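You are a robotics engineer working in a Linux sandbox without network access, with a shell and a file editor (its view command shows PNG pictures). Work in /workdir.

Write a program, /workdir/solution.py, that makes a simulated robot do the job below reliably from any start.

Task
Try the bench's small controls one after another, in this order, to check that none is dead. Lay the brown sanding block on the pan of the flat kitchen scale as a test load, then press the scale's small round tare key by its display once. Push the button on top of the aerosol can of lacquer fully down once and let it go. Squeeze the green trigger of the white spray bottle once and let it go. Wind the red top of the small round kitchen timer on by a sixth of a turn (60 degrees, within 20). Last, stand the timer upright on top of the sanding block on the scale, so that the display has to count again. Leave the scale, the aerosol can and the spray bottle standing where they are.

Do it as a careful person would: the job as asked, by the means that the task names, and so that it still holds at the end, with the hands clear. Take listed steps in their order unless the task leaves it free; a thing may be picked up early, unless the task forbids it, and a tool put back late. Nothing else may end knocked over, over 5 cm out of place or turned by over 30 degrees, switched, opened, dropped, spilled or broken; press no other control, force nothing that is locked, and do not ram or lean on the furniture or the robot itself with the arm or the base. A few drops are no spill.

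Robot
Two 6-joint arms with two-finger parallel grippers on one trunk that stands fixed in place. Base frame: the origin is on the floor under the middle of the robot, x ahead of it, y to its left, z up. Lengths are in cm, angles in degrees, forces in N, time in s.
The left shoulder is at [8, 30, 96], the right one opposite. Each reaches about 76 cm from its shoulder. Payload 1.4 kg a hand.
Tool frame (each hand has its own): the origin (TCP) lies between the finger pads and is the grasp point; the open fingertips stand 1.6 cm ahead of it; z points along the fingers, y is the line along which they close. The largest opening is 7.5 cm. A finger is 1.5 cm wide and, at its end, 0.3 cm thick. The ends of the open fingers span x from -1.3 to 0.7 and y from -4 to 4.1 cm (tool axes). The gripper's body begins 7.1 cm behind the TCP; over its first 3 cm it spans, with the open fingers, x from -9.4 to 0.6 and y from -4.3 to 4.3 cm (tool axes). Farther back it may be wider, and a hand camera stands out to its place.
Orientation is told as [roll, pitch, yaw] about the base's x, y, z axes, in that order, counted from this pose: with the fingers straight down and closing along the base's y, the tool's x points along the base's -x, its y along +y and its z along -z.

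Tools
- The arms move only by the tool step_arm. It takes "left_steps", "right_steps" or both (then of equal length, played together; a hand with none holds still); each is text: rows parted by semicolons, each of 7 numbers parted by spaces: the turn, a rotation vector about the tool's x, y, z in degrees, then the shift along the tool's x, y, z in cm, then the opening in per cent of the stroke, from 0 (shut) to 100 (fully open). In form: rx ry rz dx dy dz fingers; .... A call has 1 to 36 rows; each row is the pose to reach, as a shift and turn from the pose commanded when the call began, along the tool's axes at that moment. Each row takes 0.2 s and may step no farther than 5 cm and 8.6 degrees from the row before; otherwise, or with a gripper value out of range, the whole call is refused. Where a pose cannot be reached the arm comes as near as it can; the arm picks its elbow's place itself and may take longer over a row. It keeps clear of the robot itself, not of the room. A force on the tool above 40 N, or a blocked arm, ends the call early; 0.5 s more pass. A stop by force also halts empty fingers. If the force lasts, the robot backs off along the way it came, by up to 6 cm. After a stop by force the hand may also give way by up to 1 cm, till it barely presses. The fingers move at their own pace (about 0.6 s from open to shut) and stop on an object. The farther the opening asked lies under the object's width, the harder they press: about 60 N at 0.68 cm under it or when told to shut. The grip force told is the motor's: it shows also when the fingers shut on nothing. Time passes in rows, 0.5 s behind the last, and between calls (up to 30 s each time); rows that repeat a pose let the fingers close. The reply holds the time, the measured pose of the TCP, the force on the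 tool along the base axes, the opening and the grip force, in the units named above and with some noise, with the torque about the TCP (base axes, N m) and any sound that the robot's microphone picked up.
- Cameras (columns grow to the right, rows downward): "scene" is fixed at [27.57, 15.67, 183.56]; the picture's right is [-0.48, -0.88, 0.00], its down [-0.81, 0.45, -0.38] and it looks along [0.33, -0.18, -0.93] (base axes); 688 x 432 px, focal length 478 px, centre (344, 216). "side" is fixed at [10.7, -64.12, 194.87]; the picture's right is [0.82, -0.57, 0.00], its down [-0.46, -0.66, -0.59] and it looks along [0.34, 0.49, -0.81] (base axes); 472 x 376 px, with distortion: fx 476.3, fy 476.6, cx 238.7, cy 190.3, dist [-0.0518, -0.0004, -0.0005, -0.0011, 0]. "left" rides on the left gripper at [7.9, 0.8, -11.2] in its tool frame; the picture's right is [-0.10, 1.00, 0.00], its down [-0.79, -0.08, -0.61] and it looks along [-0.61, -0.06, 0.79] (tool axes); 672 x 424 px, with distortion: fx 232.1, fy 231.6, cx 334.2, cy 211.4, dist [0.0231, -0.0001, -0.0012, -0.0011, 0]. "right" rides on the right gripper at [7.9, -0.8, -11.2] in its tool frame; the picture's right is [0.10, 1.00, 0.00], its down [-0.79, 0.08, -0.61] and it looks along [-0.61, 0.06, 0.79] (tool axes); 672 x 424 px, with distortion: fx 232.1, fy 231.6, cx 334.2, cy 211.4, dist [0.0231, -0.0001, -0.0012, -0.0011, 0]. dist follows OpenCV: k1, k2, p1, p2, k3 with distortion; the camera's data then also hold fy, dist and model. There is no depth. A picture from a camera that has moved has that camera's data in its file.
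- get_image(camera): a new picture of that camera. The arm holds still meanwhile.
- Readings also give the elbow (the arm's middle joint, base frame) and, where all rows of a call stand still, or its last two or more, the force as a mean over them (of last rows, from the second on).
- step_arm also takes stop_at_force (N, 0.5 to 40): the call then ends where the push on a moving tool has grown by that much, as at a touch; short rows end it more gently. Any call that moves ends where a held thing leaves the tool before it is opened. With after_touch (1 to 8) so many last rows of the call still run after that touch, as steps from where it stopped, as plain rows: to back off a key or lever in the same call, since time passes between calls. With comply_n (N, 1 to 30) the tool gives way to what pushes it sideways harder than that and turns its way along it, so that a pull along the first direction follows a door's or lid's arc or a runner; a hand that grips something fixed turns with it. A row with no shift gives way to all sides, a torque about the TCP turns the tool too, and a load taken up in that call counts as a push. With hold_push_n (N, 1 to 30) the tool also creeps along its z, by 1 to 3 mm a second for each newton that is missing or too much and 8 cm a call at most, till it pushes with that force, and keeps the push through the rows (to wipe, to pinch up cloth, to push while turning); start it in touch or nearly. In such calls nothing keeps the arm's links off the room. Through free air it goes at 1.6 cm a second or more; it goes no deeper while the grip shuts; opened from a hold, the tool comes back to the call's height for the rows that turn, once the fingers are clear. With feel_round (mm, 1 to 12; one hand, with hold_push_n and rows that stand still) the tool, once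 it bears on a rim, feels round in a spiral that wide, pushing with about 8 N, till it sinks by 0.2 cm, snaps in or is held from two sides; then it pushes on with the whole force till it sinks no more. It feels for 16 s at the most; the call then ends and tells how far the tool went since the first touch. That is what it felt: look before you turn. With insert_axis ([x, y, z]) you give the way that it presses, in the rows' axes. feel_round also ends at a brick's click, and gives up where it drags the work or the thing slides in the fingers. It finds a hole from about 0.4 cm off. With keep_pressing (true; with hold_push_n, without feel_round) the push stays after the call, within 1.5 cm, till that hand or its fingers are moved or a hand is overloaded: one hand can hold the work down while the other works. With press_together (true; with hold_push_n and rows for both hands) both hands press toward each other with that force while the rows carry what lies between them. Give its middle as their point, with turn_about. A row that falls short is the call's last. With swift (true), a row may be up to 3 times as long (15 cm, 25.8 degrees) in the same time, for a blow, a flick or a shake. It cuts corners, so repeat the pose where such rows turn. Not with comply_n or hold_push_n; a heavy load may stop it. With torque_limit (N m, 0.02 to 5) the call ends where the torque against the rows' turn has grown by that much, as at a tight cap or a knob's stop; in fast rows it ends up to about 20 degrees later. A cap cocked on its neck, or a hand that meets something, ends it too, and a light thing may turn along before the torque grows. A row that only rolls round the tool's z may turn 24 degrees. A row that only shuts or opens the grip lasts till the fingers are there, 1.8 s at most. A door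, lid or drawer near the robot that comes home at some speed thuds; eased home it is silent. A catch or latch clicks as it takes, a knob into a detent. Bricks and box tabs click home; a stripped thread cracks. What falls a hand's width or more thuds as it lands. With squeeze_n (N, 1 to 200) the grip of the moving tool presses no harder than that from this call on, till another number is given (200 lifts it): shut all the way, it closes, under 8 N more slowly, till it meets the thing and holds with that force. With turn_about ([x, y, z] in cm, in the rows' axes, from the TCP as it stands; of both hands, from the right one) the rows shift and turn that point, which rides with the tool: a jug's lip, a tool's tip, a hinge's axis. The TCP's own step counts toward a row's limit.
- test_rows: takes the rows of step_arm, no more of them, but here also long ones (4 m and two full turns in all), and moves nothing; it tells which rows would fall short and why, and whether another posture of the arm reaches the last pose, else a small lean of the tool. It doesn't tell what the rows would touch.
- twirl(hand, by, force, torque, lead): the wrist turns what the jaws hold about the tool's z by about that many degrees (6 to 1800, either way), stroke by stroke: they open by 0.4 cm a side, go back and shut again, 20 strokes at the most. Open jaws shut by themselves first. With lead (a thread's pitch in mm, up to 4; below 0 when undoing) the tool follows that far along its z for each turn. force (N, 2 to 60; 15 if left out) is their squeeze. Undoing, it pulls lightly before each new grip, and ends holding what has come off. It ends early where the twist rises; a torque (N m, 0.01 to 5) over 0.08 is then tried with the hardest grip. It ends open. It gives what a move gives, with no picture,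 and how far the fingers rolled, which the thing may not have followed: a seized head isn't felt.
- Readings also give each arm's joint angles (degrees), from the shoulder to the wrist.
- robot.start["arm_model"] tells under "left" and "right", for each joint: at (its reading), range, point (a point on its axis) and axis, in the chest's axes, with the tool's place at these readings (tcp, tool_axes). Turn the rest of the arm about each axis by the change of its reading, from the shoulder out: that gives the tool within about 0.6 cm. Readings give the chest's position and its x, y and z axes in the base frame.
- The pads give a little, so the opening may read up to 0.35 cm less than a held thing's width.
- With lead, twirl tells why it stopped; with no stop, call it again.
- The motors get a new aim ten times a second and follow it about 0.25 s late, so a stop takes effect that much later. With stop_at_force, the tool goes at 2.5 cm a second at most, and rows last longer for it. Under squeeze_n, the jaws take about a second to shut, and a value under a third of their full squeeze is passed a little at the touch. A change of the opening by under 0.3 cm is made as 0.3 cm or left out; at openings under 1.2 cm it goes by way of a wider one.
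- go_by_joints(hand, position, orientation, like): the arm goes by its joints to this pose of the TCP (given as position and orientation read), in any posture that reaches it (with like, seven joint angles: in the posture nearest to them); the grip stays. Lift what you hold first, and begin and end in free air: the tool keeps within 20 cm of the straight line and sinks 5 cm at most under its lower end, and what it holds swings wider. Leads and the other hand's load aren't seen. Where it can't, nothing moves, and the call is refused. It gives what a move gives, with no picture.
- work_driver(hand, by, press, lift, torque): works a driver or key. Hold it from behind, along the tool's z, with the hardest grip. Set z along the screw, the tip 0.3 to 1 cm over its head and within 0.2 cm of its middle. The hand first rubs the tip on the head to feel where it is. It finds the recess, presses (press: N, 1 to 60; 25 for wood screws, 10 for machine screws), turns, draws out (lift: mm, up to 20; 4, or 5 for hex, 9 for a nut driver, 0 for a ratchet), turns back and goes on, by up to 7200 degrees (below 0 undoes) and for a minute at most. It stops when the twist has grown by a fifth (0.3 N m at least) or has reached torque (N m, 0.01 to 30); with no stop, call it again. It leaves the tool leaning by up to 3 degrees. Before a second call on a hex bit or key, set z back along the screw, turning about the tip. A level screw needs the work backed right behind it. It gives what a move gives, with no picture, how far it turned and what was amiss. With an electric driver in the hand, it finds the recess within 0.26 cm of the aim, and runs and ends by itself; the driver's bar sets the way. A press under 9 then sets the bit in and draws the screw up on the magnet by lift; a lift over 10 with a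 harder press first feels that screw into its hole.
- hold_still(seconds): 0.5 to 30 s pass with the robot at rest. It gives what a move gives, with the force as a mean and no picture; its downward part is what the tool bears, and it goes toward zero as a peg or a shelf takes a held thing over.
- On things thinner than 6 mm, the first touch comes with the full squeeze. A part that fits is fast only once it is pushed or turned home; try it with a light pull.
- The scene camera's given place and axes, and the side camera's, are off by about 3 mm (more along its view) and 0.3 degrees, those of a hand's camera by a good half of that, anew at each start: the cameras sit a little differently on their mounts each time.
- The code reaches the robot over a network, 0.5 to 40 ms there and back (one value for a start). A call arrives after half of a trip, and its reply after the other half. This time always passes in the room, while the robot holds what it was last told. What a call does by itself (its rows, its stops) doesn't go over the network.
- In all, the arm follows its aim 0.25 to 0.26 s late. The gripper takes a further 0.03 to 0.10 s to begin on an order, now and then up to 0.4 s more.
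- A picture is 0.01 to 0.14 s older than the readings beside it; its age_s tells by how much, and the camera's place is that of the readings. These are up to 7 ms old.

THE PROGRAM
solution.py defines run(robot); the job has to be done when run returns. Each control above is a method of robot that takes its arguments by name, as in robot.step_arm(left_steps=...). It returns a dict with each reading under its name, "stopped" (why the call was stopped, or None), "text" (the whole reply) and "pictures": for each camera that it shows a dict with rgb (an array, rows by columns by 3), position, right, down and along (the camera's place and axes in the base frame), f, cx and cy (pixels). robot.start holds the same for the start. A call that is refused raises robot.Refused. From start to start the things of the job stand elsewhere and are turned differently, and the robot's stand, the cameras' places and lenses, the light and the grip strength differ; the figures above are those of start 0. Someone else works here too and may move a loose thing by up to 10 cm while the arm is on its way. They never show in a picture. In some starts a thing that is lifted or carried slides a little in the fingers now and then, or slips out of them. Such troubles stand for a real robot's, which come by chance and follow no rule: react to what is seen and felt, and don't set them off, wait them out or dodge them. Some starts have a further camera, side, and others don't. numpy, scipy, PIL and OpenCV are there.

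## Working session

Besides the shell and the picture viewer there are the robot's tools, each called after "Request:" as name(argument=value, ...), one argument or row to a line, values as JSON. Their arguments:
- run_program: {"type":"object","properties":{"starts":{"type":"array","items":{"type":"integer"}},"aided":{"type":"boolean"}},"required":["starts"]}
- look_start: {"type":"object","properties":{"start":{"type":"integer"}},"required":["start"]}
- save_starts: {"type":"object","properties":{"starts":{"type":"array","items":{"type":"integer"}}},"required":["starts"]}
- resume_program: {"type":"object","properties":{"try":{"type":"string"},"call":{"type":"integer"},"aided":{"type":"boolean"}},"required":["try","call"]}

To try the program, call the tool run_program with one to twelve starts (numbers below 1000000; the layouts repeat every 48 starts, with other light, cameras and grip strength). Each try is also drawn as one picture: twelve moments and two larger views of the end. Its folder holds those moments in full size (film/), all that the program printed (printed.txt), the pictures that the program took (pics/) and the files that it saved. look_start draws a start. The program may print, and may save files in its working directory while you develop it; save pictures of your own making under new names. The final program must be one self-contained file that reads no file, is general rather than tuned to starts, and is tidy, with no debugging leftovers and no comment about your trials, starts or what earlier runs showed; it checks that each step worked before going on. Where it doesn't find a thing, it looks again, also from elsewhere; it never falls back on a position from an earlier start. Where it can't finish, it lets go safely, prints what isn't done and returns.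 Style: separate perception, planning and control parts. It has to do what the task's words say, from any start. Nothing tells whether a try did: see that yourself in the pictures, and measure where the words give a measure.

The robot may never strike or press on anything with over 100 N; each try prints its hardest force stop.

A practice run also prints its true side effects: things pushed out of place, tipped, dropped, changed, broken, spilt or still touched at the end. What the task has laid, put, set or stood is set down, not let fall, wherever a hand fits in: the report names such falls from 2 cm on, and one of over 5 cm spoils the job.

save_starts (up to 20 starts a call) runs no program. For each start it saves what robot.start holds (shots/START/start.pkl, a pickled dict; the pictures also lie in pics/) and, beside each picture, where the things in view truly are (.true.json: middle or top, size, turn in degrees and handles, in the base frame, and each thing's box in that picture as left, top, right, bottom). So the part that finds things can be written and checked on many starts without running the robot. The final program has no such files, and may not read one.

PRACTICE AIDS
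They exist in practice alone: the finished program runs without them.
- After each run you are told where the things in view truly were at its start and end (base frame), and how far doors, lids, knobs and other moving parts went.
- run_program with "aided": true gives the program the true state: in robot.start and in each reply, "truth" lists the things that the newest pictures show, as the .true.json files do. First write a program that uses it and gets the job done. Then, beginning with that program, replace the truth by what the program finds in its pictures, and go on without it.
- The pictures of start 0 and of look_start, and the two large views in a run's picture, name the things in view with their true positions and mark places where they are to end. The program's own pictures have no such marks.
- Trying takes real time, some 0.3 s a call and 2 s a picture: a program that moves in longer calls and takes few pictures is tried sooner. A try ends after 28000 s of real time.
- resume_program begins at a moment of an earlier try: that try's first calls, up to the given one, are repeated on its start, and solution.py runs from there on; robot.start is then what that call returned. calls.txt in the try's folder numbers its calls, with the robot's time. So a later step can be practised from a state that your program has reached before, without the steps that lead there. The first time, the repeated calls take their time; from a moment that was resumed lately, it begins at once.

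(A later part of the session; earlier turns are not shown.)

```bash
cd /workdir; ls; ls src dev; wc -l src/*.py; cat src/a_head.py src/b_models.py
```

```text
dev
out
pics
runs
shots
solution.py
src
src_v1
src_v2
start0
dev:
a1.py
a2.py
build.py
can.py
common.py
drop.py
e1.py
e2.py
e3.py
e4.py
e5.py
e6.py
e7.py
e8.py
ed.py
explib.py
f1.py
f2.py
f3.py
kin.py
lib.py
p1.py
p2.py
par.pkl
replay.py
shapes.py
show.py
sum.py
t1.py
t10.py
t11.py
t12.py
t13.py
t14.py
t15.py
t16.py
t17.py
t18.py
t19.py
t2.py
t20.py
t21.py
t22.py
t23.py
t24.py
t25.py
t26.py
t27.py
t28.py
t29.py
t3.py
t30.py
t31.py
t32.py
t33.py
t4.py
t5.py
t6.py
t7.py
t8.py
t9.py
wrap.py
x1.py
x2.py

src:
a_head.py
b_models.py
c_arm.py
d_perc.py
e_eyes.py
f_plan.py
g_control.py
h_job.py
  131 src/a_head.py
  193 src/b_models.py
  136 src/c_arm.py
  262 src/d_perc.py
  223 src/e_eyes.py
  322 src/f_plan.py
  147 src/g_control.py
  306 src/h_job.py
 1720 total
"""Bench check: load and tare the scale, try the can and the sprayer, wind the timer.

Lengths are in cm, angles in degrees and forces in N. A pose is a 4 x 4 matrix
in the base frame. The parts are: geometry, the models of the things and of the
hand, perception, planning, control, and last the job itself.
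"""
import contextlib
import functools
import itertools
from dataclasses import dataclass

import cv2
import numpy as np
from scipy.linalg import block_diag
from scipy.ndimage import gaussian_filter1d, minimum_filter1d
from scipy.sparse.csgraph import dijkstra
from scipy.spatial.transform import Rotation

HANDS = ("left", "right")
UP = np.array([0.0, 0.0, 1.0])


class Failure(Exception):
    """A step that cannot be done as things stand."""


# =============================================================================
# Geometry
# =============================================================================

FINGERS_DOWN = np.diag([-1.0, 1.0, -1.0])


def unit(v):
    return v / (np.linalg.norm(v, axis=-1, keepdims=True) + 1e-12)


def dot(a, b):
    return np.sum(a * b, axis=-1)


def wrap(angle):
    return (angle + 180.0) % 360.0 - 180.0


def rotation(vector):
    """Rotation matrix (or matrices) of a rotation vector."""
    return Rotation.from_rotvec(np.array(vector, float), degrees=True).as_matrix()


def rotation_vector(matrix):
    return Rotation.from_matrix(matrix[..., :3, :3]).as_rotvec(degrees=True)


def pose(position=(0, 0, 0), axes=np.eye(3)):
    result = np.eye(4)
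    result[:3, :3], result[:3, 3] = axes, position
    return result


def inverse(a):
    return np.linalg.inv(a)


def transform(a, points):
    """Points carried by a pose; or a list of points, by each of a list of poses."""
    shift = a[:3, 3] if a.ndim == 2 else a[:, None, :3, 3]
    return np.asarray(points, float) @ np.swapaxes(a[..., :3, :3], -1, -2) + shift


def shifted(a, by):
    """The pose moved along the base axes."""
    return pose(by) @ a


def turned(a, vector, about):
    """The pose turned by a rotation vector (base axes) about a point."""
    return pose(about, rotation(vector)) @ pose(-np.asarray(about, float)) @ a


def nudged(a, change, about):
    """The pose shifted by the first half of change and turned by the second."""
    return shifted(turned(a, change[3:], about), change[:3])


def change_between(a, b):
    return np.concatenate([b[..., :3, 3] - a[..., :3, 3], rotation_vector(b @ inverse(a))], axis=-1)


def travel(a, b):
    """How far it is between two poses, with a turn counted by the way of a point 20 cm out."""
    change = change_between(a, b)
    return np.hypot(np.linalg.norm(change[..., :3], axis=-1),
                    20 * np.radians(np.linalg.norm(change[..., 3:], axis=-1)))


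def between(a, b, fractions):
    """Poses on the straight way from a to b."""
    changes = np.outer(fractions, change_between(a, b))
    poses = np.tile(a, (len(changes), 1, 1))
    poses[:, :3, 3] += changes[:, :3]
    poses[:, :3, :3] = rotation(changes[:, 3:]) @ a[:3, :3]
    return poses


def standing(position, yaw):
    return pose(position, rotation(UP * yaw))


def yaw_of(a):
    return np.degrees(np.arctan2(a[1, 0], a[0, 0]))


def is_upright(a):
    return a[2, 2] > np.cos(np.radians(5))


def bearing(vector):
    return np.degrees(np.arctan2(vector[1], vector[0]))


def read_pose(readings, hand):
    turn = Rotation.from_euler("xyz", readings[f"{hand}_orientation"], degrees=True)
    return pose(readings[f"{hand}_position"], turn.as_matrix() @ FINGERS_DOWN)


def tool_axes(azimuth, tilt):
    """Fingers raised by tilt from straight down toward azimuth, closing level."""
    return rotation(UP * azimuth) @ rotation([0, -tilt, 0]) @ FINGERS_DOWN


# =============================================================================
# Models of the things (own frame: origin under the middle, z up)
# =============================================================================

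BENCH_TOP = 80.0
COLOURS = ("cork", "red", "teal", "lcd", "spot", "dark", "plain")


def level(z, half_x, half_y=None, corner=None, x=0.0, y=0.0):
    """A level outline: a circle, or a rectangle with rounded corners."""
    half_y = half_x if half_y is None else half_y
    corner = min(half_x, half_y) if corner is None else corner
    angle = np.radians(np.arange(7.5, 360, 15))
    way = np.c_[np.cos(angle), np.sin(angle)]
    xy = np.sign(way) * [half_x - corner, half_y - corner] + 1.004 * corner * way + [x, y]
    return np.c_[xy, np.full(len(xy), z)]


def loft(*parts):
    """Edges of a closed solid, given as outlines from the bottom up with a colour between each two.

    Each row holds a point on the rim of a coloured face, the rim's direction, the
    normals of the face and of its neighbour, the way out of the face, the length
    that the point stands for, the colour, and whether the neighbour's colour differs.
    """
    outlines, colours = list(parts[::2]), list(parts[1::2])
    shrunk = [o.mean(0) + 1e-3 * (o - o.mean(0)) for o in (outlines[0], outlines[-1])]
    v = np.array([shrunk[0], *outlines, shrunk[1]])
    colours = [colours[0], *colours, colours[-1]]
    quads = np.stack([v[:-1], np.roll(v[:-1], -1, 1), np.roll(v[1:], -1, 1), v[1:]], 2)
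    normals = unit(np.cross(quads[:, :, 2] - quads[:, :, 0], quads[:, :, 3] - quads[:, :, 1]))
    rows = []
    for i, j in np.ndindex(quads.shape[:2]):
        for side, (di, dj) in enumerate([(-1, 0), (0, 1), (1, 0), (0, -1)]):
            if colours[i] is None or not 0 <= i + di < len(quads):
                continue
            normal, other = normals[i, j], normals[i + di, (j + dj) % quads.shape[1]]
            differs = colours[i] != "plain" and colours[i + di] not in (None, colours[i])
            if not differs and normal @ other > 0.9999:
                continue
            a, b = quads[i, j, side], quads[i, j, (side + 1) % 4]
            length = np.linalg.norm(b - a)
            count = int(np.ceil(length / 0.6))
            for k in range(count):
                rows.append([*(a + (b - a) * (k + 0.5) / count), *unit(b - a), *normal, *other,
                             *unit(np.cross(b - a, normal)), length / count,
                             COLOURS.index(colours[i]), differs])
    return np.array(rows)


@dataclass
class Model:
    edges: list       # what a camera sees of it: lofts
    prisms: list      # what a hand must keep clear of: x, y, half x, half y, corner, bottom, top
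    marks: list       # coloured patches to search for: colour, place, width
    symmetry: float   # the turn after which it looks the same; 0 for a round thing

    def __post_init__(self):
        self.edges = np.concatenate(self.edges)


BLOCK_SIZE = np.array([11.0, 6.2, 3.0])
TIMER_RADIUS, TIMER_HEIGHT = 3.1, 6.4
DIAL_GRIP_HEIGHT = 4.3  # fingertips down to here hold the dial and miss the body
PAN, PAN_SIZE = np.array([1.8, 0.0, 1.8]), np.array([14.0, 14.6])
TARE_KEY = np.array([-8.6, -5.5, 2.1])
DISPLAY = np.array([-8.6, 0.0, 1.8])
CAN_BUTTON = np.array([0.0, 0.0, 19.9])
TRIGGER_GRIP = np.array([0.0, -1.55, 20.0])  # midway between trigger and neck, low enough to miss the head

MODELS = {
    "scale": Model(
        [loft(level(1.25, 10.9, 8.37, 2.0), "plain", level(1.8, 10.9, 8.37, 2.0)),
         loft(level(1.8, 0.89, x=-8.6, y=-5.5), "dark", level(1.97, 0.89, x=-8.6, y=-5.5)),
         loft(level(1.8, 1.18, 2.98, 0.02, x=-8.6), "lcd", level(1.82, 1.18, 2.98, 0.02, x=-8.6))],
        [(0, 0, 11, 8.5, 2.0, 0, 1.8), (-8.6, -5.5, 0.9, 0.9, 0.9, 0, 2.1)],
        [("spot", TARE_KEY, 1.8), ("lcd", DISPLAY, 3.0)], 360),
    "block": Model(
        [loft(level(0.3, 5.45, 3.06, 0.35), "cork", level(2.7, 5.45, 3.06, 0.35), "cork",
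              level(3.0, 5.1, 2.7, 0.35))],
        [(0, 0, 5.5, 3.1, 0, 0, 3.0)], [("cork", (0, 0, 2.0), 6.0)], 180),
    "timer": Model(
        [loft(level(0, 3.1), "plain", level(3.4, 3.12), "plain", level(5.07, 3.0), "red", level(5.42, 3.0),
              "red", level(5.85, 2.73), "red", level(6.44, 1.0))],
        [(0, 0, 3.1, 3.1, 3.1, 0, TIMER_HEIGHT)], [("red", (0, 0, 5.8), 5.0)], 0),
    "can": Model(
        [loft(level(0, 3.27), "plain", level(12.85, 3.27), "teal", level(15.11, 3.27), "plain",
              level(16.5, 2.97), "plain", level(17.3, 1.97), "plain", level(18, 1.51)),
         loft(level(18.6, 0.8), "plain", level(19.85, 0.8))],
        [(0, 0, 3.3, 3.3, 3.3, 0, 16.5), (0, 0, 2.4, 2.4, 2.4, 0, 18.0), (0, 0, 0.8, 0.8, 0.8, 0, 19.9)],
        [("teal", (0, 0, 14.5), 2.5), ("spot", (0, 0, 16.0), 6.0)], 0),
    "bottle": Model(
        [loft(level(0, 2.6, 5.4), "plain", level(9.5, 2.6, 5.4), "plain", level(12, 2.6, 4.48), "plain",
              level(14, 2.4, 3.44), "plain", level(16, 1.85, 2.4), "plain", level(18, 1.39), "plain",
              level(20.75, 1.39), "teal", level(20.77, 1.54), "teal", level(22.43, 1.54), None,
              level(24, 0.96)),
         loft(level(20.08, 0.56, 0.27, 0.1, y=-4.2), "teal", level(22, 0.56, 0.27, 0.1, y=-4.4), "teal",
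              level(24.4, 0.56, 0.27, 0.1, y=-3.76), None, level(24.6, 0.56, 0.27, 0.1, y=-3.76)),
         loft(level(25.28, 0.7, 0.5, 0.1, y=-5.3), "teal", level(26.56, 0.7, 0.5, 0.1, y=-5.3)),
         loft(level(24.3, 1.2, 4.2, 0.3, y=-0.2), None, level(24.4, 1.2, 4.2, 0.3, y=-0.2), "plain",
              level(26.2, 1.2, 3.95, 0.3, y=-0.45), "plain", level(26.9, 1.0, 3.45, 0.3, y=-0.85))],
        [(0, 0, 2.9, 5.5, 2.6, 0, 12.0), (0, 0, 2.6, 4.5, 2.4, 0, 14.5), (0, 0, 2.3, 3.2, 2.3, 0, 17.0),
         (0, 0, 1.6, 1.6, 1.6, 0, 22.5), (0, -4.2, 0.6, 0.5, 0, 20.0, 24.0), (0, -0.1, 1.3, 4.4, 0.3, 23.5, 27.0),
         (0, 3.0, 1.3, 1.3, 0, 22.4, 24.0), (0, -5.2, 0.7, 0.7, 0, 25.2, 26.6)],
        [("teal", (0, 0, 21.7), 2.0), ("teal", (0, -5.3, 26.0), 1.5)], 360),
    "stamp": Model(
        [loft(level(0.45, 1.41, 3.02, 0.1), "cork", level(1.95, 1.41, 3.02, 0.1)),
         loft(level(3.5, 0.6), None, level(4.5, 0.6), "cork", level(6.3, 1.38), "cork", level(7.2, 1.38),
              "cork", level(7.6, 1.1))],
        [(0, 0, 1.5, 3.1, 0, 0, 2.2), (0, 0, 0.9, 0.9, 0.9, 0, 5.0), (0, 0, 1.5, 1.5, 1.5, 5.0, 7.8)],
        [("cork", (0, 0, 3.5), 3.0)], 180),
}
THINGS = tuple(MODELS)
NEEDED = set(THINGS) - {"stamp"}  # the stamp only has to be kept clear of
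CARRIED = {"scale": ("block", "timer"), "block": ("timer",)}  # what may rest on a thing
LYING = {"timer": pose((-TIMER_HEIGHT / 2, 0, TIMER_RADIUS), rotation([0, 90, 0]))}  # after a fall
WEIGHTS = {"block": 0.7, "timer": 1.8}
SEATS = {"block": ("scale", PAN, np.array([2.5, 2.5, 1.0])),  # where a thing is to end, and its leeway there
         "timer": ("block", BLOCK_SIZE * UP, np.array([2.2, 1.2, 1.0]))}


@functools.lru_cache(maxsize=None)
def hull_of(name):
    """Points round the foot and the top of a thing's main body, about 1 cm apart."""
    x, y, half_x, half_y, corner, bottom, top = MODELS[name].prisms[0]
    outline = level(bottom, half_x, half_y, corner, x, y)
    points = np.concatenate([np.linspace(a, b, int(np.ceil(np.linalg.norm(b - a))), endpoint=False)
                             for a, b in zip(outline, np.roll(outline, -1, axis=0))])
    return np.concatenate([points, points + (top - bottom) * UP])


def distances(name, place, points, limit=10.0):
    """How far points lie outside a thing's prisms (below zero inside), up to a limit."""
    prisms = np.array(MODELS[name].prisms).reshape(-1, 7)
    local = transform(inverse(place), points)
    bounds = np.r_[(np.abs(prisms[:, :2]) + prisms[:, 2:4]).max(0, initial=0), prisms[:, 6].max(initial=0)]
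    near = np.all(np.abs(local) < bounds + limit, axis=-1)
    x, y, z = local[near].reshape(-1, 3).T[..., None]
    middle_x, middle_y, half_x, half_y, corner, bottom, top = prisms.T
    dx, dy = np.abs(x - middle_x) - half_x + corner, np.abs(y - middle_y) - half_y + corner
    aside = np.hypot(dx.clip(0), dy.clip(0)) + np.maximum(dx, dy).clip(None, 0) - corner
    above = np.maximum(z - top, bottom - z)
    outside = np.hypot(aside.clip(0), above.clip(0)) + np.maximum(aside, above).clip(None, 0)
    result = np.full(near.shape, float(limit))
    result[near] = outside.min(1, initial=limit)
    return result


# The hand, in its tool frame. A finger is told from its root to its tip by rows of:
# z, x of its back and front edges, y of its inner and outer faces (fingers shut).
STROKE = 7.5
TIP, TIP_RADIUS = np.array([0.1, 0.0, 1.0]), 0.55  # centre and radius of the fingers' round end
FINGER_EDGE = np.array([0.85, 0.0, -0.5])         # a point on their straight front edge
FINGER = np.array([(-6.3, -9.4, 0.85, 0.25, 2.25),
                   (-5.3, -6.5, 0.85, 0.2, 2.25),
                   (-3.0, -4.05, 0.85, 0.1, 1.18),
                   (-1.6, -2.73, 0.85, 0.0, 0.6),
                   (0.0, -1.71, 0.85, 0.0, 0.32),
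                   (1.2, -0.65, 0.7, 0.0, 0.23),
                   (1.38, -0.44, 0.4, 0.0, 0.2)])


def finger_loft(side):
    outlines = [level(z, (front - back) / 2, (outer - inner) / 2, 0.03, (front + back) / 2,
                      side * (STROKE + outer + inner) / 2) for z, back, front, inner, outer in FINGER[1:]]
    return loft(outlines[0], None, *[part for o in outlines[1:] for part in (o, "dark")][:-1])


MODELS["open fingers"] = Model([finger_loft(-1), finger_loft(1)], [], [], 360)


@functools.lru_cache(maxsize=None)
def finger_balls(opening):
    """Balls (centre, radius) that fill both fingers."""
    balls = []
    for z in (1.1, 0.4, -0.4, -1.2, -2.1, -3.1, -4.3, -5.7):
        back, front, inner, outer = (np.interp(z, FINGER[:, 0], column) for column in FINGER.T[1:])
        radius = max(0.45, (outer - inner) / 2)
        count = int(np.ceil((front - back) / (1.7 * radius)))
        for x, side in itertools.product(np.linspace(back + radius, front - radius, count), (-1, 1)):
            balls.append((x, side * (opening + inner + outer) / 2, z, radius))
    return np.array(balls)


def palm_balls(hand):
    """Balls that fill the gripper's body, and its camera on the stalk."""
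    side = 0.8 if hand == "left" else -0.8
    return np.array([*[(x, y, -7.8, 1.4) for x in (-8.3, -5.7, -3.1, -0.5) for y in (-3.2, -1.1, 1.1, 3.2)],
                     *[(-4.3, 0, z, 3.2) for z in (-10.5, -13.5, -16.7)], (-8.2, 0, -9.3, 1.9),
                     *[(x, side * x / 8, -11.7, 0.8) for x in (-0.5, 1.0, 2.5, 4.0, 5.5)],
                     (8.0, side, -11.7, 1.7)])
```

```bash
cd /workdir; cat src/c_arm.py src/d_perc.py
```

```text
# =============================================================================
# Model of an arm
# =============================================================================

def signed_angle(a, b, axis):
    """The angle about an axis from a to b."""
    return np.degrees(np.arctan2(dot(np.cross(a, b), axis), dot(a, b) - dot(a, axis) * dot(b, axis)))


def spun(axis, angles, vectors):
    return (rotation(np.outer(angles, axis)) @ vectors[..., None])[..., 0]


class Arm:
    """Kinematics of one arm, for many postures (rows of six joint angles) at a time.

    The true posture is the motors' reading plus offsets, which are learnt from the hand's camera.
    The wrist's offsets are large and lasting, but with the arm at HOME its TCP is read true.
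    """

    JOINTS = [0, 1, 3, 4, 5, 6]
    HOME = np.array([0.0, 0.0, 90.0, 90.0, 90.0, 0.0])
    WRIST = np.array([0.0, 0.0, 0.0, 1.0, 1.0, 1.0])
    STIFFNESS = np.array([80.0, 80.0, 80.0, 10.0, 10.0, 10.0])  # N m per radian
    LASTING = np.array([0.7, 0.7, 0.7, 1.0, 1.0, 1.0])          # the offsets' share that is kept from look to look
    WANDER = np.array([0.2, 0.25, 0.3, 0.5, 0.5, 0.5])          # and what comes anew

    def __init__(self, start, hand):
        model = {key: np.array(value, float) for key, value in start["arm_model"][hand].items()}
        chest = pose(start["chest position"], np.array(start["chest axes"]).T)
        self.zero, self.limits = model["at"][self.JOINTS], model["range"][self.JOINTS]
        self.points = transform(chest, model["point"][self.JOINTS])
        self.axes = unit(model["axis"][self.JOINTS] @ chest[:3, :3].T)
        self.tool = chest @ pose(model["tcp"], Rotation.from_matrix(model["tool_axes"].T).as_matrix())
        self.wrist = self.points[4] + dot(self.points[5] - self.points[4], self.axes[4]) * self.axes[4]
        upper, fore = np.diff(self.points[1:4], axis=0)
        self.straight = self.zero[2] - signed_angle(upper, fore, self.axes[1])
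        self.palm = palm_balls(hand)
        motor = self.wrist + 6.5 * unit(self.points[4] - self.wrist)
        self.limbs = [(1, np.linspace(*self.points[1:3], 6)[2:], 4.8),
                      (2, np.linspace(*self.points[2:4], 7), 4.5), (3, np.array([motor]), 4.2)]
        self.offsets, self.doubt = np.zeros(6), np.diag((4.5 * self.WRIST) ** 2)
        self.shift = np.zeros(3)  # of the whole arm, making up for the wrist's offsets

    def links(self, postures):
        """How each of the six links has moved from where the model gives it."""
        change = np.atleast_2d(postures) - self.zero
        links = np.tile(np.eye(4), (len(change), 6, 1, 1))
        turns = rotation((change[..., None] * self.axes).reshape(-1, 3)).reshape(-1, 6, 3, 3)
        links[..., :3, :3] = turns
        links[..., :3, 3] = self.points - (turns @ self.points[..., None])[..., 0]
        links[:, 0, :3, 3] += self.shift
        for k in range(1, 6):
            links[:, k] = links[:, k - 1] @ links[:, k]
        return links

    def poses(self, postures):
        return self.links(postures)[:, 5] @ self.tool

    def postures(self, poses):
        """The postures that reach the poses; NaN where a pose is too far."""
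        motion = shifted(np.reshape(poses, (-1, 4, 4)), -self.shift) @ inverse(self.tool)
        base, shoulder, elbow, bend = self.points[:4]
        swing_axis, pitch_axis, _, _, side_axis, roll_axis = self.axes
        wrist = motion[:, :3, :3] @ self.wrist + motion[:, :3, 3]
        swing = signed_angle(self.wrist - base, wrist - base, swing_axis)
        wrist = base + spun(swing_axis, -swing, wrist - base)
        ahead, aside = (spun(swing_axis, -swing, motion[:, :3, :3] @ v) for v in (roll_axis, side_axis))
        pitch = signed_angle(roll_axis, ahead, pitch_axis)
        ahead, aside = spun(pitch_axis, -pitch, ahead), spun(pitch_axis, -pitch, aside)
        side = signed_angle(roll_axis, ahead, side_axis)
        roll = signed_angle(side_axis, spun(side_axis, -side, aside), roll_axis)
        span = wrist - spun(pitch_axis, pitch, self.wrist - bend) - shoulder
        upper, fore = elbow - shoulder, bend - elbow
        cosine = (dot(span, span) - upper @ upper - fore @ fore) / 2 / np.sqrt((upper @ upper) * (fore @ fore))
        fold = np.degrees(np.arccos(cosine.clip(-1, 1))) + self.straight - self.zero[2]
        lift = signed_angle(upper + spun(pitch_axis, fold, fore), span, pitch_axis)
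        result = self.zero + np.c_[swing, lift, fold, pitch - lift - fold, side, roll]
        result[:, [0, 3, 5]] = wrap(result[:, [0, 3, 5]])
        result[np.abs(cosine) > 1] = np.nan
        return result

    def slack(self, postures):
        """Degrees left to the nearest joint limit or to a stretched elbow."""
        read = postures - self.offsets
        room = np.minimum(read - self.limits[:, 0], self.limits[:, 1] - read)
        room[:, 2] = np.minimum(room[:, 2], (np.minimum(read, postures)[:, 2] - self.straight - 12) / 2)
        return np.nan_to_num(room.min(1), nan=-90.0)

    def balls(self, postures, opening):
        """Centres (for each posture) and radii of the balls that fill the arm, the palm and last the fingers."""
        links = self.links(postures)
        hand = np.concatenate([self.palm, finger_balls(round(opening, 1))])
        groups = [(links[:, k], centres, np.full(len(centres), radius)) for k, centres, radius in self.limbs]
        groups.append((links[:, 5] @ self.tool, hand[:, :3], hand[:, 3]))
        return (np.concatenate([transform(link, centres) for link, centres, _ in groups], axis=1),
                np.concatenate([radii for _, _, radii in groups]))

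    def jacobian(self, posture, at):
        """How a point on the hand shifts, and the hand turns, for a degree of each joint."""
        links = self.links(posture)[0]
        axes = (links[:, :3, :3] @ self.axes[..., None])[..., 0]
        points = (links[:, :3, :3] @ self.points[..., None])[..., 0] + links[:, :3, 3]
        return np.c_[np.radians(np.cross(axes, at - points)), axes].T

    def strain(self, posture, force, at):
        """How far past a posture the soft joints must be commanded to exert a force at a point."""
        torque = np.degrees(force @ self.jacobian(posture, at)[:3]) / 100
        return np.degrees(torque / self.STIFFNESS)

    def sensitivity(self, posture):
        """How the hand's true pose changes for a degree of each offset."""
        here, home = (self.jacobian(q, self.poses(q)[0, :3, 3]) for q in (posture, self.HOME))
        here[:3] -= home[:3] * self.WRIST
        return here

    def pose_doubt(self, posture):
        """Covariance of the hand's true pose."""
        sensitivity = self.sensitivity(posture)
        return sensitivity @ self.doubt @ sensitivity.T + np.diag(1e-4 * np.ones(6))

    def age(self):
        """Lets what was learnt at the last look fade."""
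        self.offsets = self.LASTING * self.offsets
        self.doubt = np.outer(self.LASTING, self.LASTING) * self.doubt + np.diag(self.WANDER ** 2)

    def learn(self, reading, seen, doubt):
        """Corrects the offsets: with the motors at this reading, the hand was seen at a pose."""
        for _ in range(3):
            posture = reading + self.offsets
            undo = np.linalg.pinv(self.sensitivity(posture), rcond=0.01)
            self.offsets = self.offsets + undo @ change_between(self.poses(posture)[0], seen)
            read, true = self.poses([self.HOME, self.HOME + self.WRIST * self.offsets])[:, :3, 3]
            self.shift = read - true
        self.doubt = undo @ doubt @ undo.T

# =============================================================================
# Perception
# =============================================================================

# Doubts of a pose: standard deviations of its shift along and its turn about the base axes.
FIXED = np.full(6, 1e-4)
RESTING = np.array([0.3, 0.3, 0.03, 0.1, 0.1, 2.0])
LOOSE = np.array([0.3, 0.3, 0.3, 1.5, 1.5, 1.5])
SURE, LOST = 0.6, 0.45  # support of a thing that is taken as seen, and as gone


def ramp(value, low, high):
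    return np.clip((value - low) / (high - low), 0, 1)


def colour_maps(rgb):
    """For each of COLOURS, how strongly each pixel shows it; the last two follow the brightness."""
    image = cv2.GaussianBlur(rgb.astype(np.float32), (0, 0), 0.6)
    pixels = image[::3, ::3].reshape(-1, 3)
    pixels = pixels[(pixels.max(1) < 250) & (pixels.min(1) > 0.7 * pixels.max(1))]
    white = np.median(pixels[pixels.sum(1) >= np.median(pixels.sum(1))], axis=0)
    red, green, blue = np.moveaxis(image / white, -1, 0)
    grey = (red + green + blue) / 3 + 0.06
    around = cv2.morphologyEx(grey, cv2.MORPH_CLOSE, np.ones((61, 61), np.uint8))
    return np.stack([
        ramp(np.minimum(green - blue, 2 * (red - green)) / grey, 0.06, 0.30),
        ramp((red - 2 * green + blue) / grey, 0.15, 0.75) * ramp((red - blue) / grey, 0.0, 0.2),
        ramp((np.minimum(green, 1.2 * blue) - red) / grey, 0.12, 0.50),
        ramp((green - (red + blue) / 2) / grey, 0.015, 0.085),
        ramp(1 - grey / around, 0.1, 0.55),
        -3 * np.sqrt(grey), 5 * np.sqrt(grey)]).astype(np.float32)


def camera_of(picture):
    axes = np.array([picture["right"], picture["down"], picture["along"]], float).T
    return pose(picture["position"], Rotation.from_matrix(axes).as_matrix())


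class View:
    """A picture, its camera's pose, and the robot's balls (centre, radius) that hide things in it."""

    def __init__(self, picture, camera, balls=np.empty((0, 4))):
        self.maps = colour_maps(picture["rgb"])
        self.camera = camera
        self.focal = np.array([picture["f"], picture.get("fy", picture["f"])])
        self.centre = np.array([picture["cx"], picture["cy"]])
        self.distortion = np.array(picture.get("dist", np.zeros(5)), float)
        balls = balls[np.linalg.norm(balls[:, :3] - self.eye, axis=1) > balls[:, 3] + 2]
        self.balls = np.c_[transform(inverse(camera), balls[:, :3]), balls[:, 3] + 0.15]

    @property
    def eye(self):
        return self.camera[:3, 3]

    def project(self, points):
        local = (points - self.eye) @ self.camera[:3, :3]
        depth = np.maximum(local[..., 2], 1e-3)
        x, y = np.clip(local[..., 0] / depth, -3, 3), np.clip(local[..., 1] / depth, -3, 3)
        k1, k2, p1, p2, k3 = self.distortion
        r2 = x * x + y * y
        gain = 1 + r2 * (k1 + r2 * (k2 + r2 * k3))
        bent = np.stack([x * gain + 2 * p1 * x * y + p2 * (r2 + 2 * x * x),
                         y * gain + 2 * p2 * x * y + p1 * (r2 + 2 * y * y)], -1)
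        return np.where(r2[..., None] < 4, bent * self.focal + self.centre, -1e3)

    def at_height(self, pixels, z):
        """Where the rays through pixels meet a level plane; far away if they never do."""
        flat = cv2.undistortPoints(((pixels - self.centre) / self.focal)[None], np.eye(3), self.distortion)
        rays = np.c_[flat.reshape(-1, 2), np.ones(len(pixels))] @ self.camera[:3, :3].T
        reach = (z - self.eye[2]) / rays[:, 2:]
        return self.eye + np.where(reach > 0, reach, 1e4) * rays

    def shows(self, points):
        """Which points lie in the picture and not behind the robot."""
        pixels = self.project(points)
        inside = np.all((pixels > 3) & (pixels < np.array(self.maps.shape[:0:-1]) - 4), axis=-1)
        local = (points - self.eye) @ self.camera[:3, :3]
        along = unit(local) @ self.balls[:, :3].T
        aside = dot(self.balls[:, :3], self.balls[:, :3]) - along ** 2
        before = (along > 0) & (along < np.linalg.norm(local, axis=-1, keepdims=True))
        return inside & ~np.any(before & (aside < self.balls[:, 3] ** 2), axis=-1)

    def sample(self, colour, points):
        """The colour maps (an index into COLOURS for each point) read at the points."""
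        pixels = np.clip(self.project(points), 0, np.array(self.maps.shape[:0:-1]) - 1.001)
        u, v = np.moveaxis(pixels.astype(int), -1, 0)
        a, b = np.moveaxis(pixels % 1, -1, 0)
        maps = self.maps
        return ((maps[colour, v, u] * (1 - a) + maps[colour, v, u + 1] * a) * (1 - b)
                + (maps[colour, v + 1, u] * (1 - a) + maps[colour, v + 1, u + 1] * a) * b)


class Contour:
    """The edges that a thing at a place would show in a view, with other things about it."""

    def __init__(self, view, name, place, others=None):
        self.view = view
        edges = MODELS[name].edges
        sight = transform(inverse(place), view.eye) - edges[:, :3]
        facing, neighbour_facing = dot(edges[:, 6:9], sight) > 0, dot(edges[:, 9:12], sight) > 0
        chosen = facing & (~neighbour_facing | (edges[:, 17] > 0))
        edges, sight = edges[chosen], sight[chosen]
        own_rays = edges[:, None, :3] + unit(sight)[:, None] * np.arange(1, 10, 1.5)[:, None]
        edges = edges[distances(name, np.eye(4), own_rays).min(1) > -0.35]

        points = transform(place, edges[:, :3])
        sight = points - view.eye
        across = np.cross(edges[:, 3:6] @ place[:3, :3].T, unit(sight))
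        across *= np.sign(dot(across, edges[:, 12:15] @ place[:3, :3].T))[:, None]
        pixel = np.linalg.norm(sight, axis=1) / view.focal[0]
        pixel *= (unit(sight) @ view.camera[:3, 2]).clip(0.4) ** 1.5
        length = edges[:, 15] * np.linalg.norm(across, axis=1) / pixel

        seen = view.shows(points)
        for other, other_place in (others or {}).items():
            if other != name:
                rays = points[seen, None] - sight[seen, None] * np.geomspace(0.015, 0.8, 18)[:, None]
                seen[seen] = distances(other, other_place, rays, 0).min(1) >= 0
        self.in_sight = min(1.0, length[seen].sum() / min(length.sum() / 3 + 1e-9, 300))  # 1: enough to judge by
        self.points, self.outward = points[seen], unit(across[seen])
        self.pixel, self.length = pixel[seen], length[seen]
        self.colour = edges[seen, 16].astype(int)
        self.plain = self.colour == COLOURS.index("plain")

    def weights(self):
        """The points' shares of the contour, each colour in sight counting alike."""
        totals = np.bincount(self.colour, self.length, len(COLOURS))
        weights = self.length / np.maximum(totals[self.colour], 30.0)
        return weights / max(weights.sum(), 1.0)

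    def contrast(self, gap, moved):
        """For each set of moved points, how much more colour lies gap pixels inside than outside."""
        step = self.outward * (gap * self.pixel)[:, None]
        fall = self.view.sample(self.colour, moved - step) - self.view.sample(self.colour, moved + step)
        return np.where(self.plain, np.abs(fall), fall).clip(0, 0.8) @ self.weights()

    def search(self, reach):
        """Offset (pixels, outward) and strength of the likeliest edge near each point."""
        offsets = np.arange(-reach - 3, reach + 4.0)
        steps = offsets[None, :, None] * (self.outward * self.pixel[:, None])[:, None]
        line = self.view.sample(self.colour[:, None], self.points[:, None] + steps)
        fall = 0.6 * (line[:, 1:-3] - line[:, 3:-1]) + 0.4 * (line[:, :-4] - line[:, 4:])
        fall = np.where(self.plain[:, None], np.abs(fall), fall)
        offsets, before, here, after = offsets[3:-3], fall[:, :-2], fall[:, 1:-1], fall[:, 2:]
        peaks = np.where((here >= before) & (here > after), here.clip(0, 0.8), 0)
        best = np.argmax(peaks * np.exp(-0.5 * (offsets / reach) ** 2), axis=1)
        pick = np.arange(len(best)), best
        bend = np.minimum(before[pick] - 2 * here[pick] + after[pick], -1e-6)
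        fine = np.clip(0.5 * (before[pick] - after[pick]) / bend, -0.5, 0.5)
        return offsets[best] + fine, ramp(peaks[pick], 0.08, 0.3)

    def support(self):
        """The share of the contour that the picture bears out; less where little of it is in sight."""
        offset, strength = self.search(3)
        slack = np.maximum(1.0, 0.08 / self.pixel)
        borne_out = (strength * ramp(-np.abs(offset) / slack, -2.5, -1.2)) @ self.weights()
        return float(borne_out * self.in_sight)


def levers(contour, about):
    """By how many pixels the edges move outward for a change of pose about a point."""
    turning = np.radians(np.cross(contour.points - about, contour.outward))
    return np.c_[contour.outward, turning] / contour.pixel[:, None]


def refine(view, places, doubt, reaches, others=None, camera_doubt=np.diag(FIXED ** 2), pivot=None,
           camera_change=np.zeros(6)):
    """Fits the things' places, and within camera_doubt (a covariance) the camera, to a view's edges.

    A thing that rests askew is taken as loose. The view's camera is corrected, turning about the pivot and
    beginning from camera_change. Gives the fitted places and the camera's covariance that remains.
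    """
    start = view.camera
    pivot = view.eye if pivot is None else pivot
    doubts = [LOOSE if doubt is RESTING and not is_upright(place) else doubt for place in places.values()]
    prior = block_diag(np.linalg.inv(camera_doubt), *[np.diag(each ** -2.0) for each in doubts])
    change, information = np.r_[camera_change, np.zeros(6 * len(places))], prior
    fitted, view.camera = dict(places), nudged(start, camera_change, pivot)
    for reach in reaches if places else ():
        rows, offsets, weights = [], [], []
        for k, name in enumerate(places, 1):
            contour = Contour(view, name, fitted[name], others)
            offset, strength = contour.search(reach)
            row = np.zeros((len(offset), len(prior)))
            row[:, :6] = -levers(contour, pivot + change[:3])
            row[:, 6 * k:6 * k + 6] = levers(contour, fitted[name][:3, 3])
            rows.append(row)
            offsets.append(offset)
            weights.append(strength * contour.length * np.where(contour.plain, 0.03, 0.12))
        rows, offsets, weights = map(np.concatenate, (rows, offsets, weights))
        step = np.zeros(len(prior))
        for tolerance in np.geomspace(reach, max(reach / 3, 1.2), 5):
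            weighted = rows.T * weights / (1 + ((offsets - rows @ step) / tolerance) ** 2) ** 2
            information = weighted @ rows + prior
            step = np.linalg.solve(information, weighted @ offsets - prior @ change)
        change += step
        view.camera = nudged(start, change[:6], pivot)
        fitted = {name: nudged(places[name], change[6 * k:6 * k + 6], places[name][:3, 3])
                  for k, name in enumerate(places, 1)}
    return fitted, np.linalg.inv(information)[:6, :6]


def likeliest_change(view, places, others, doubt, pivot):
    """Tries many changes of the camera's pose, drawn from its doubt, for the best fit of the contours."""
    contours = [Contour(view, name, place, others) for name, place in places.items()]
    draws = np.random.default_rng(0).standard_normal((700, 6))
    draws[0] = 0
    root, best = np.linalg.cholesky(doubt), np.zeros(6)
    for spread, gap in ((1.3, 6), (0.5, 4), (0.2, 3)):
        trials = best + spread * draws
        changes = trials @ root.T
        turns = rotation(changes[:, 3:])
        score = -0.15 * dot(trials, trials)
        for contour in contours:
            moved = (contour.points - pivot - changes[:, None, :3]) @ turns + pivot
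            score += contour.contrast(gap, moved) * np.sqrt(contour.length.sum())
        best = trials[np.argmax(score)]
    return root @ best


def patches(view, colour, width, height, middle, allowed):
    """Allowed places at a height where the view shows patches of a colour, about as wide as given."""
    size = width * view.focal[0] / max(np.linalg.norm([*middle[:2], height] - view.eye), 12)
    strength = view.maps[COLOURS.index(colour)]
    blob = cv2.GaussianBlur(strength, (0, 0), size / 4) - 0.6 * cv2.GaussianBlur(strength, (0, 0), size * 0.7)
    peaks = (blob == cv2.dilate(blob, np.ones((int(size / 2) | 3,) * 2))) & (blob > 0.08)
    if not peaks.any():
        return []
    points = view.at_height(np.argwhere(peaks)[np.argsort(-blob[peaks]), ::-1], height)
    return points[allowed(points) & view.shows(points)][:10]


def find(view, name, attitude, middle, allowed, others):
    """Searches a view for a thing that rests in an attitude, level with middle. Gives its likeliest place."""
    model = MODELS[name]
    yaws = np.arange(0, max(model.symmetry, 1) if is_upright(attitude) else 360, 12)
    guesses = []
    for colour, mark, width in model.marks:
        mark = transform(attitude, mark)
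        steps = np.linspace(-1, 1, 7) * max(1.0, width / 2)
        shifts = np.array(list(itertools.product(steps, steps, [0])))
        for point in patches(view, colour, width, middle[2] + mark[2], middle, allowed):
            if not model.symmetry and colour == "teal":
                point = point + 2.5 * unit((point - view.eye) * [1, 1, 0])  # the band is seen on the near side
            for yaw in yaws:
                place = standing(point, yaw) @ shifted(attitude, -mark)
                contour = Contour(view, name, place)
                if contour.in_sight > 0.75:
                    gap = max(2.5, 0.7 * (steps[1] - steps[0]) / np.median(contour.pixel))
                    scores = contour.contrast(gap, contour.points + shifts[:, None])
                    guesses.append((scores.max(), shifted(place, shifts[np.argmax(scores)]), int(gap)))
    results = [(0.0, None)]
    for _, place, gap in sorted(guesses, key=lambda guess: -guess[0])[:10]:
        for free, reaches in (([2, 2, 0, 0, 0, 12], (2 * gap + 2, gap + 2)), (0, (4, 3))):
            place = refine(view, {name: place}, np.maximum(RESTING, free), reaches)[0][name]
        overlap = [distances(other, at, transform(place, [0, 0, 1.0])) for other, at in others.items()
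                   if other != name]
        if min(overlap, default=1) > 0 and allowed(place[None, :3, 3])[0]:
            results.append((Contour(view, name, place, others).support(), place))
    return max(results, key=lambda result: result[0])[1]
```

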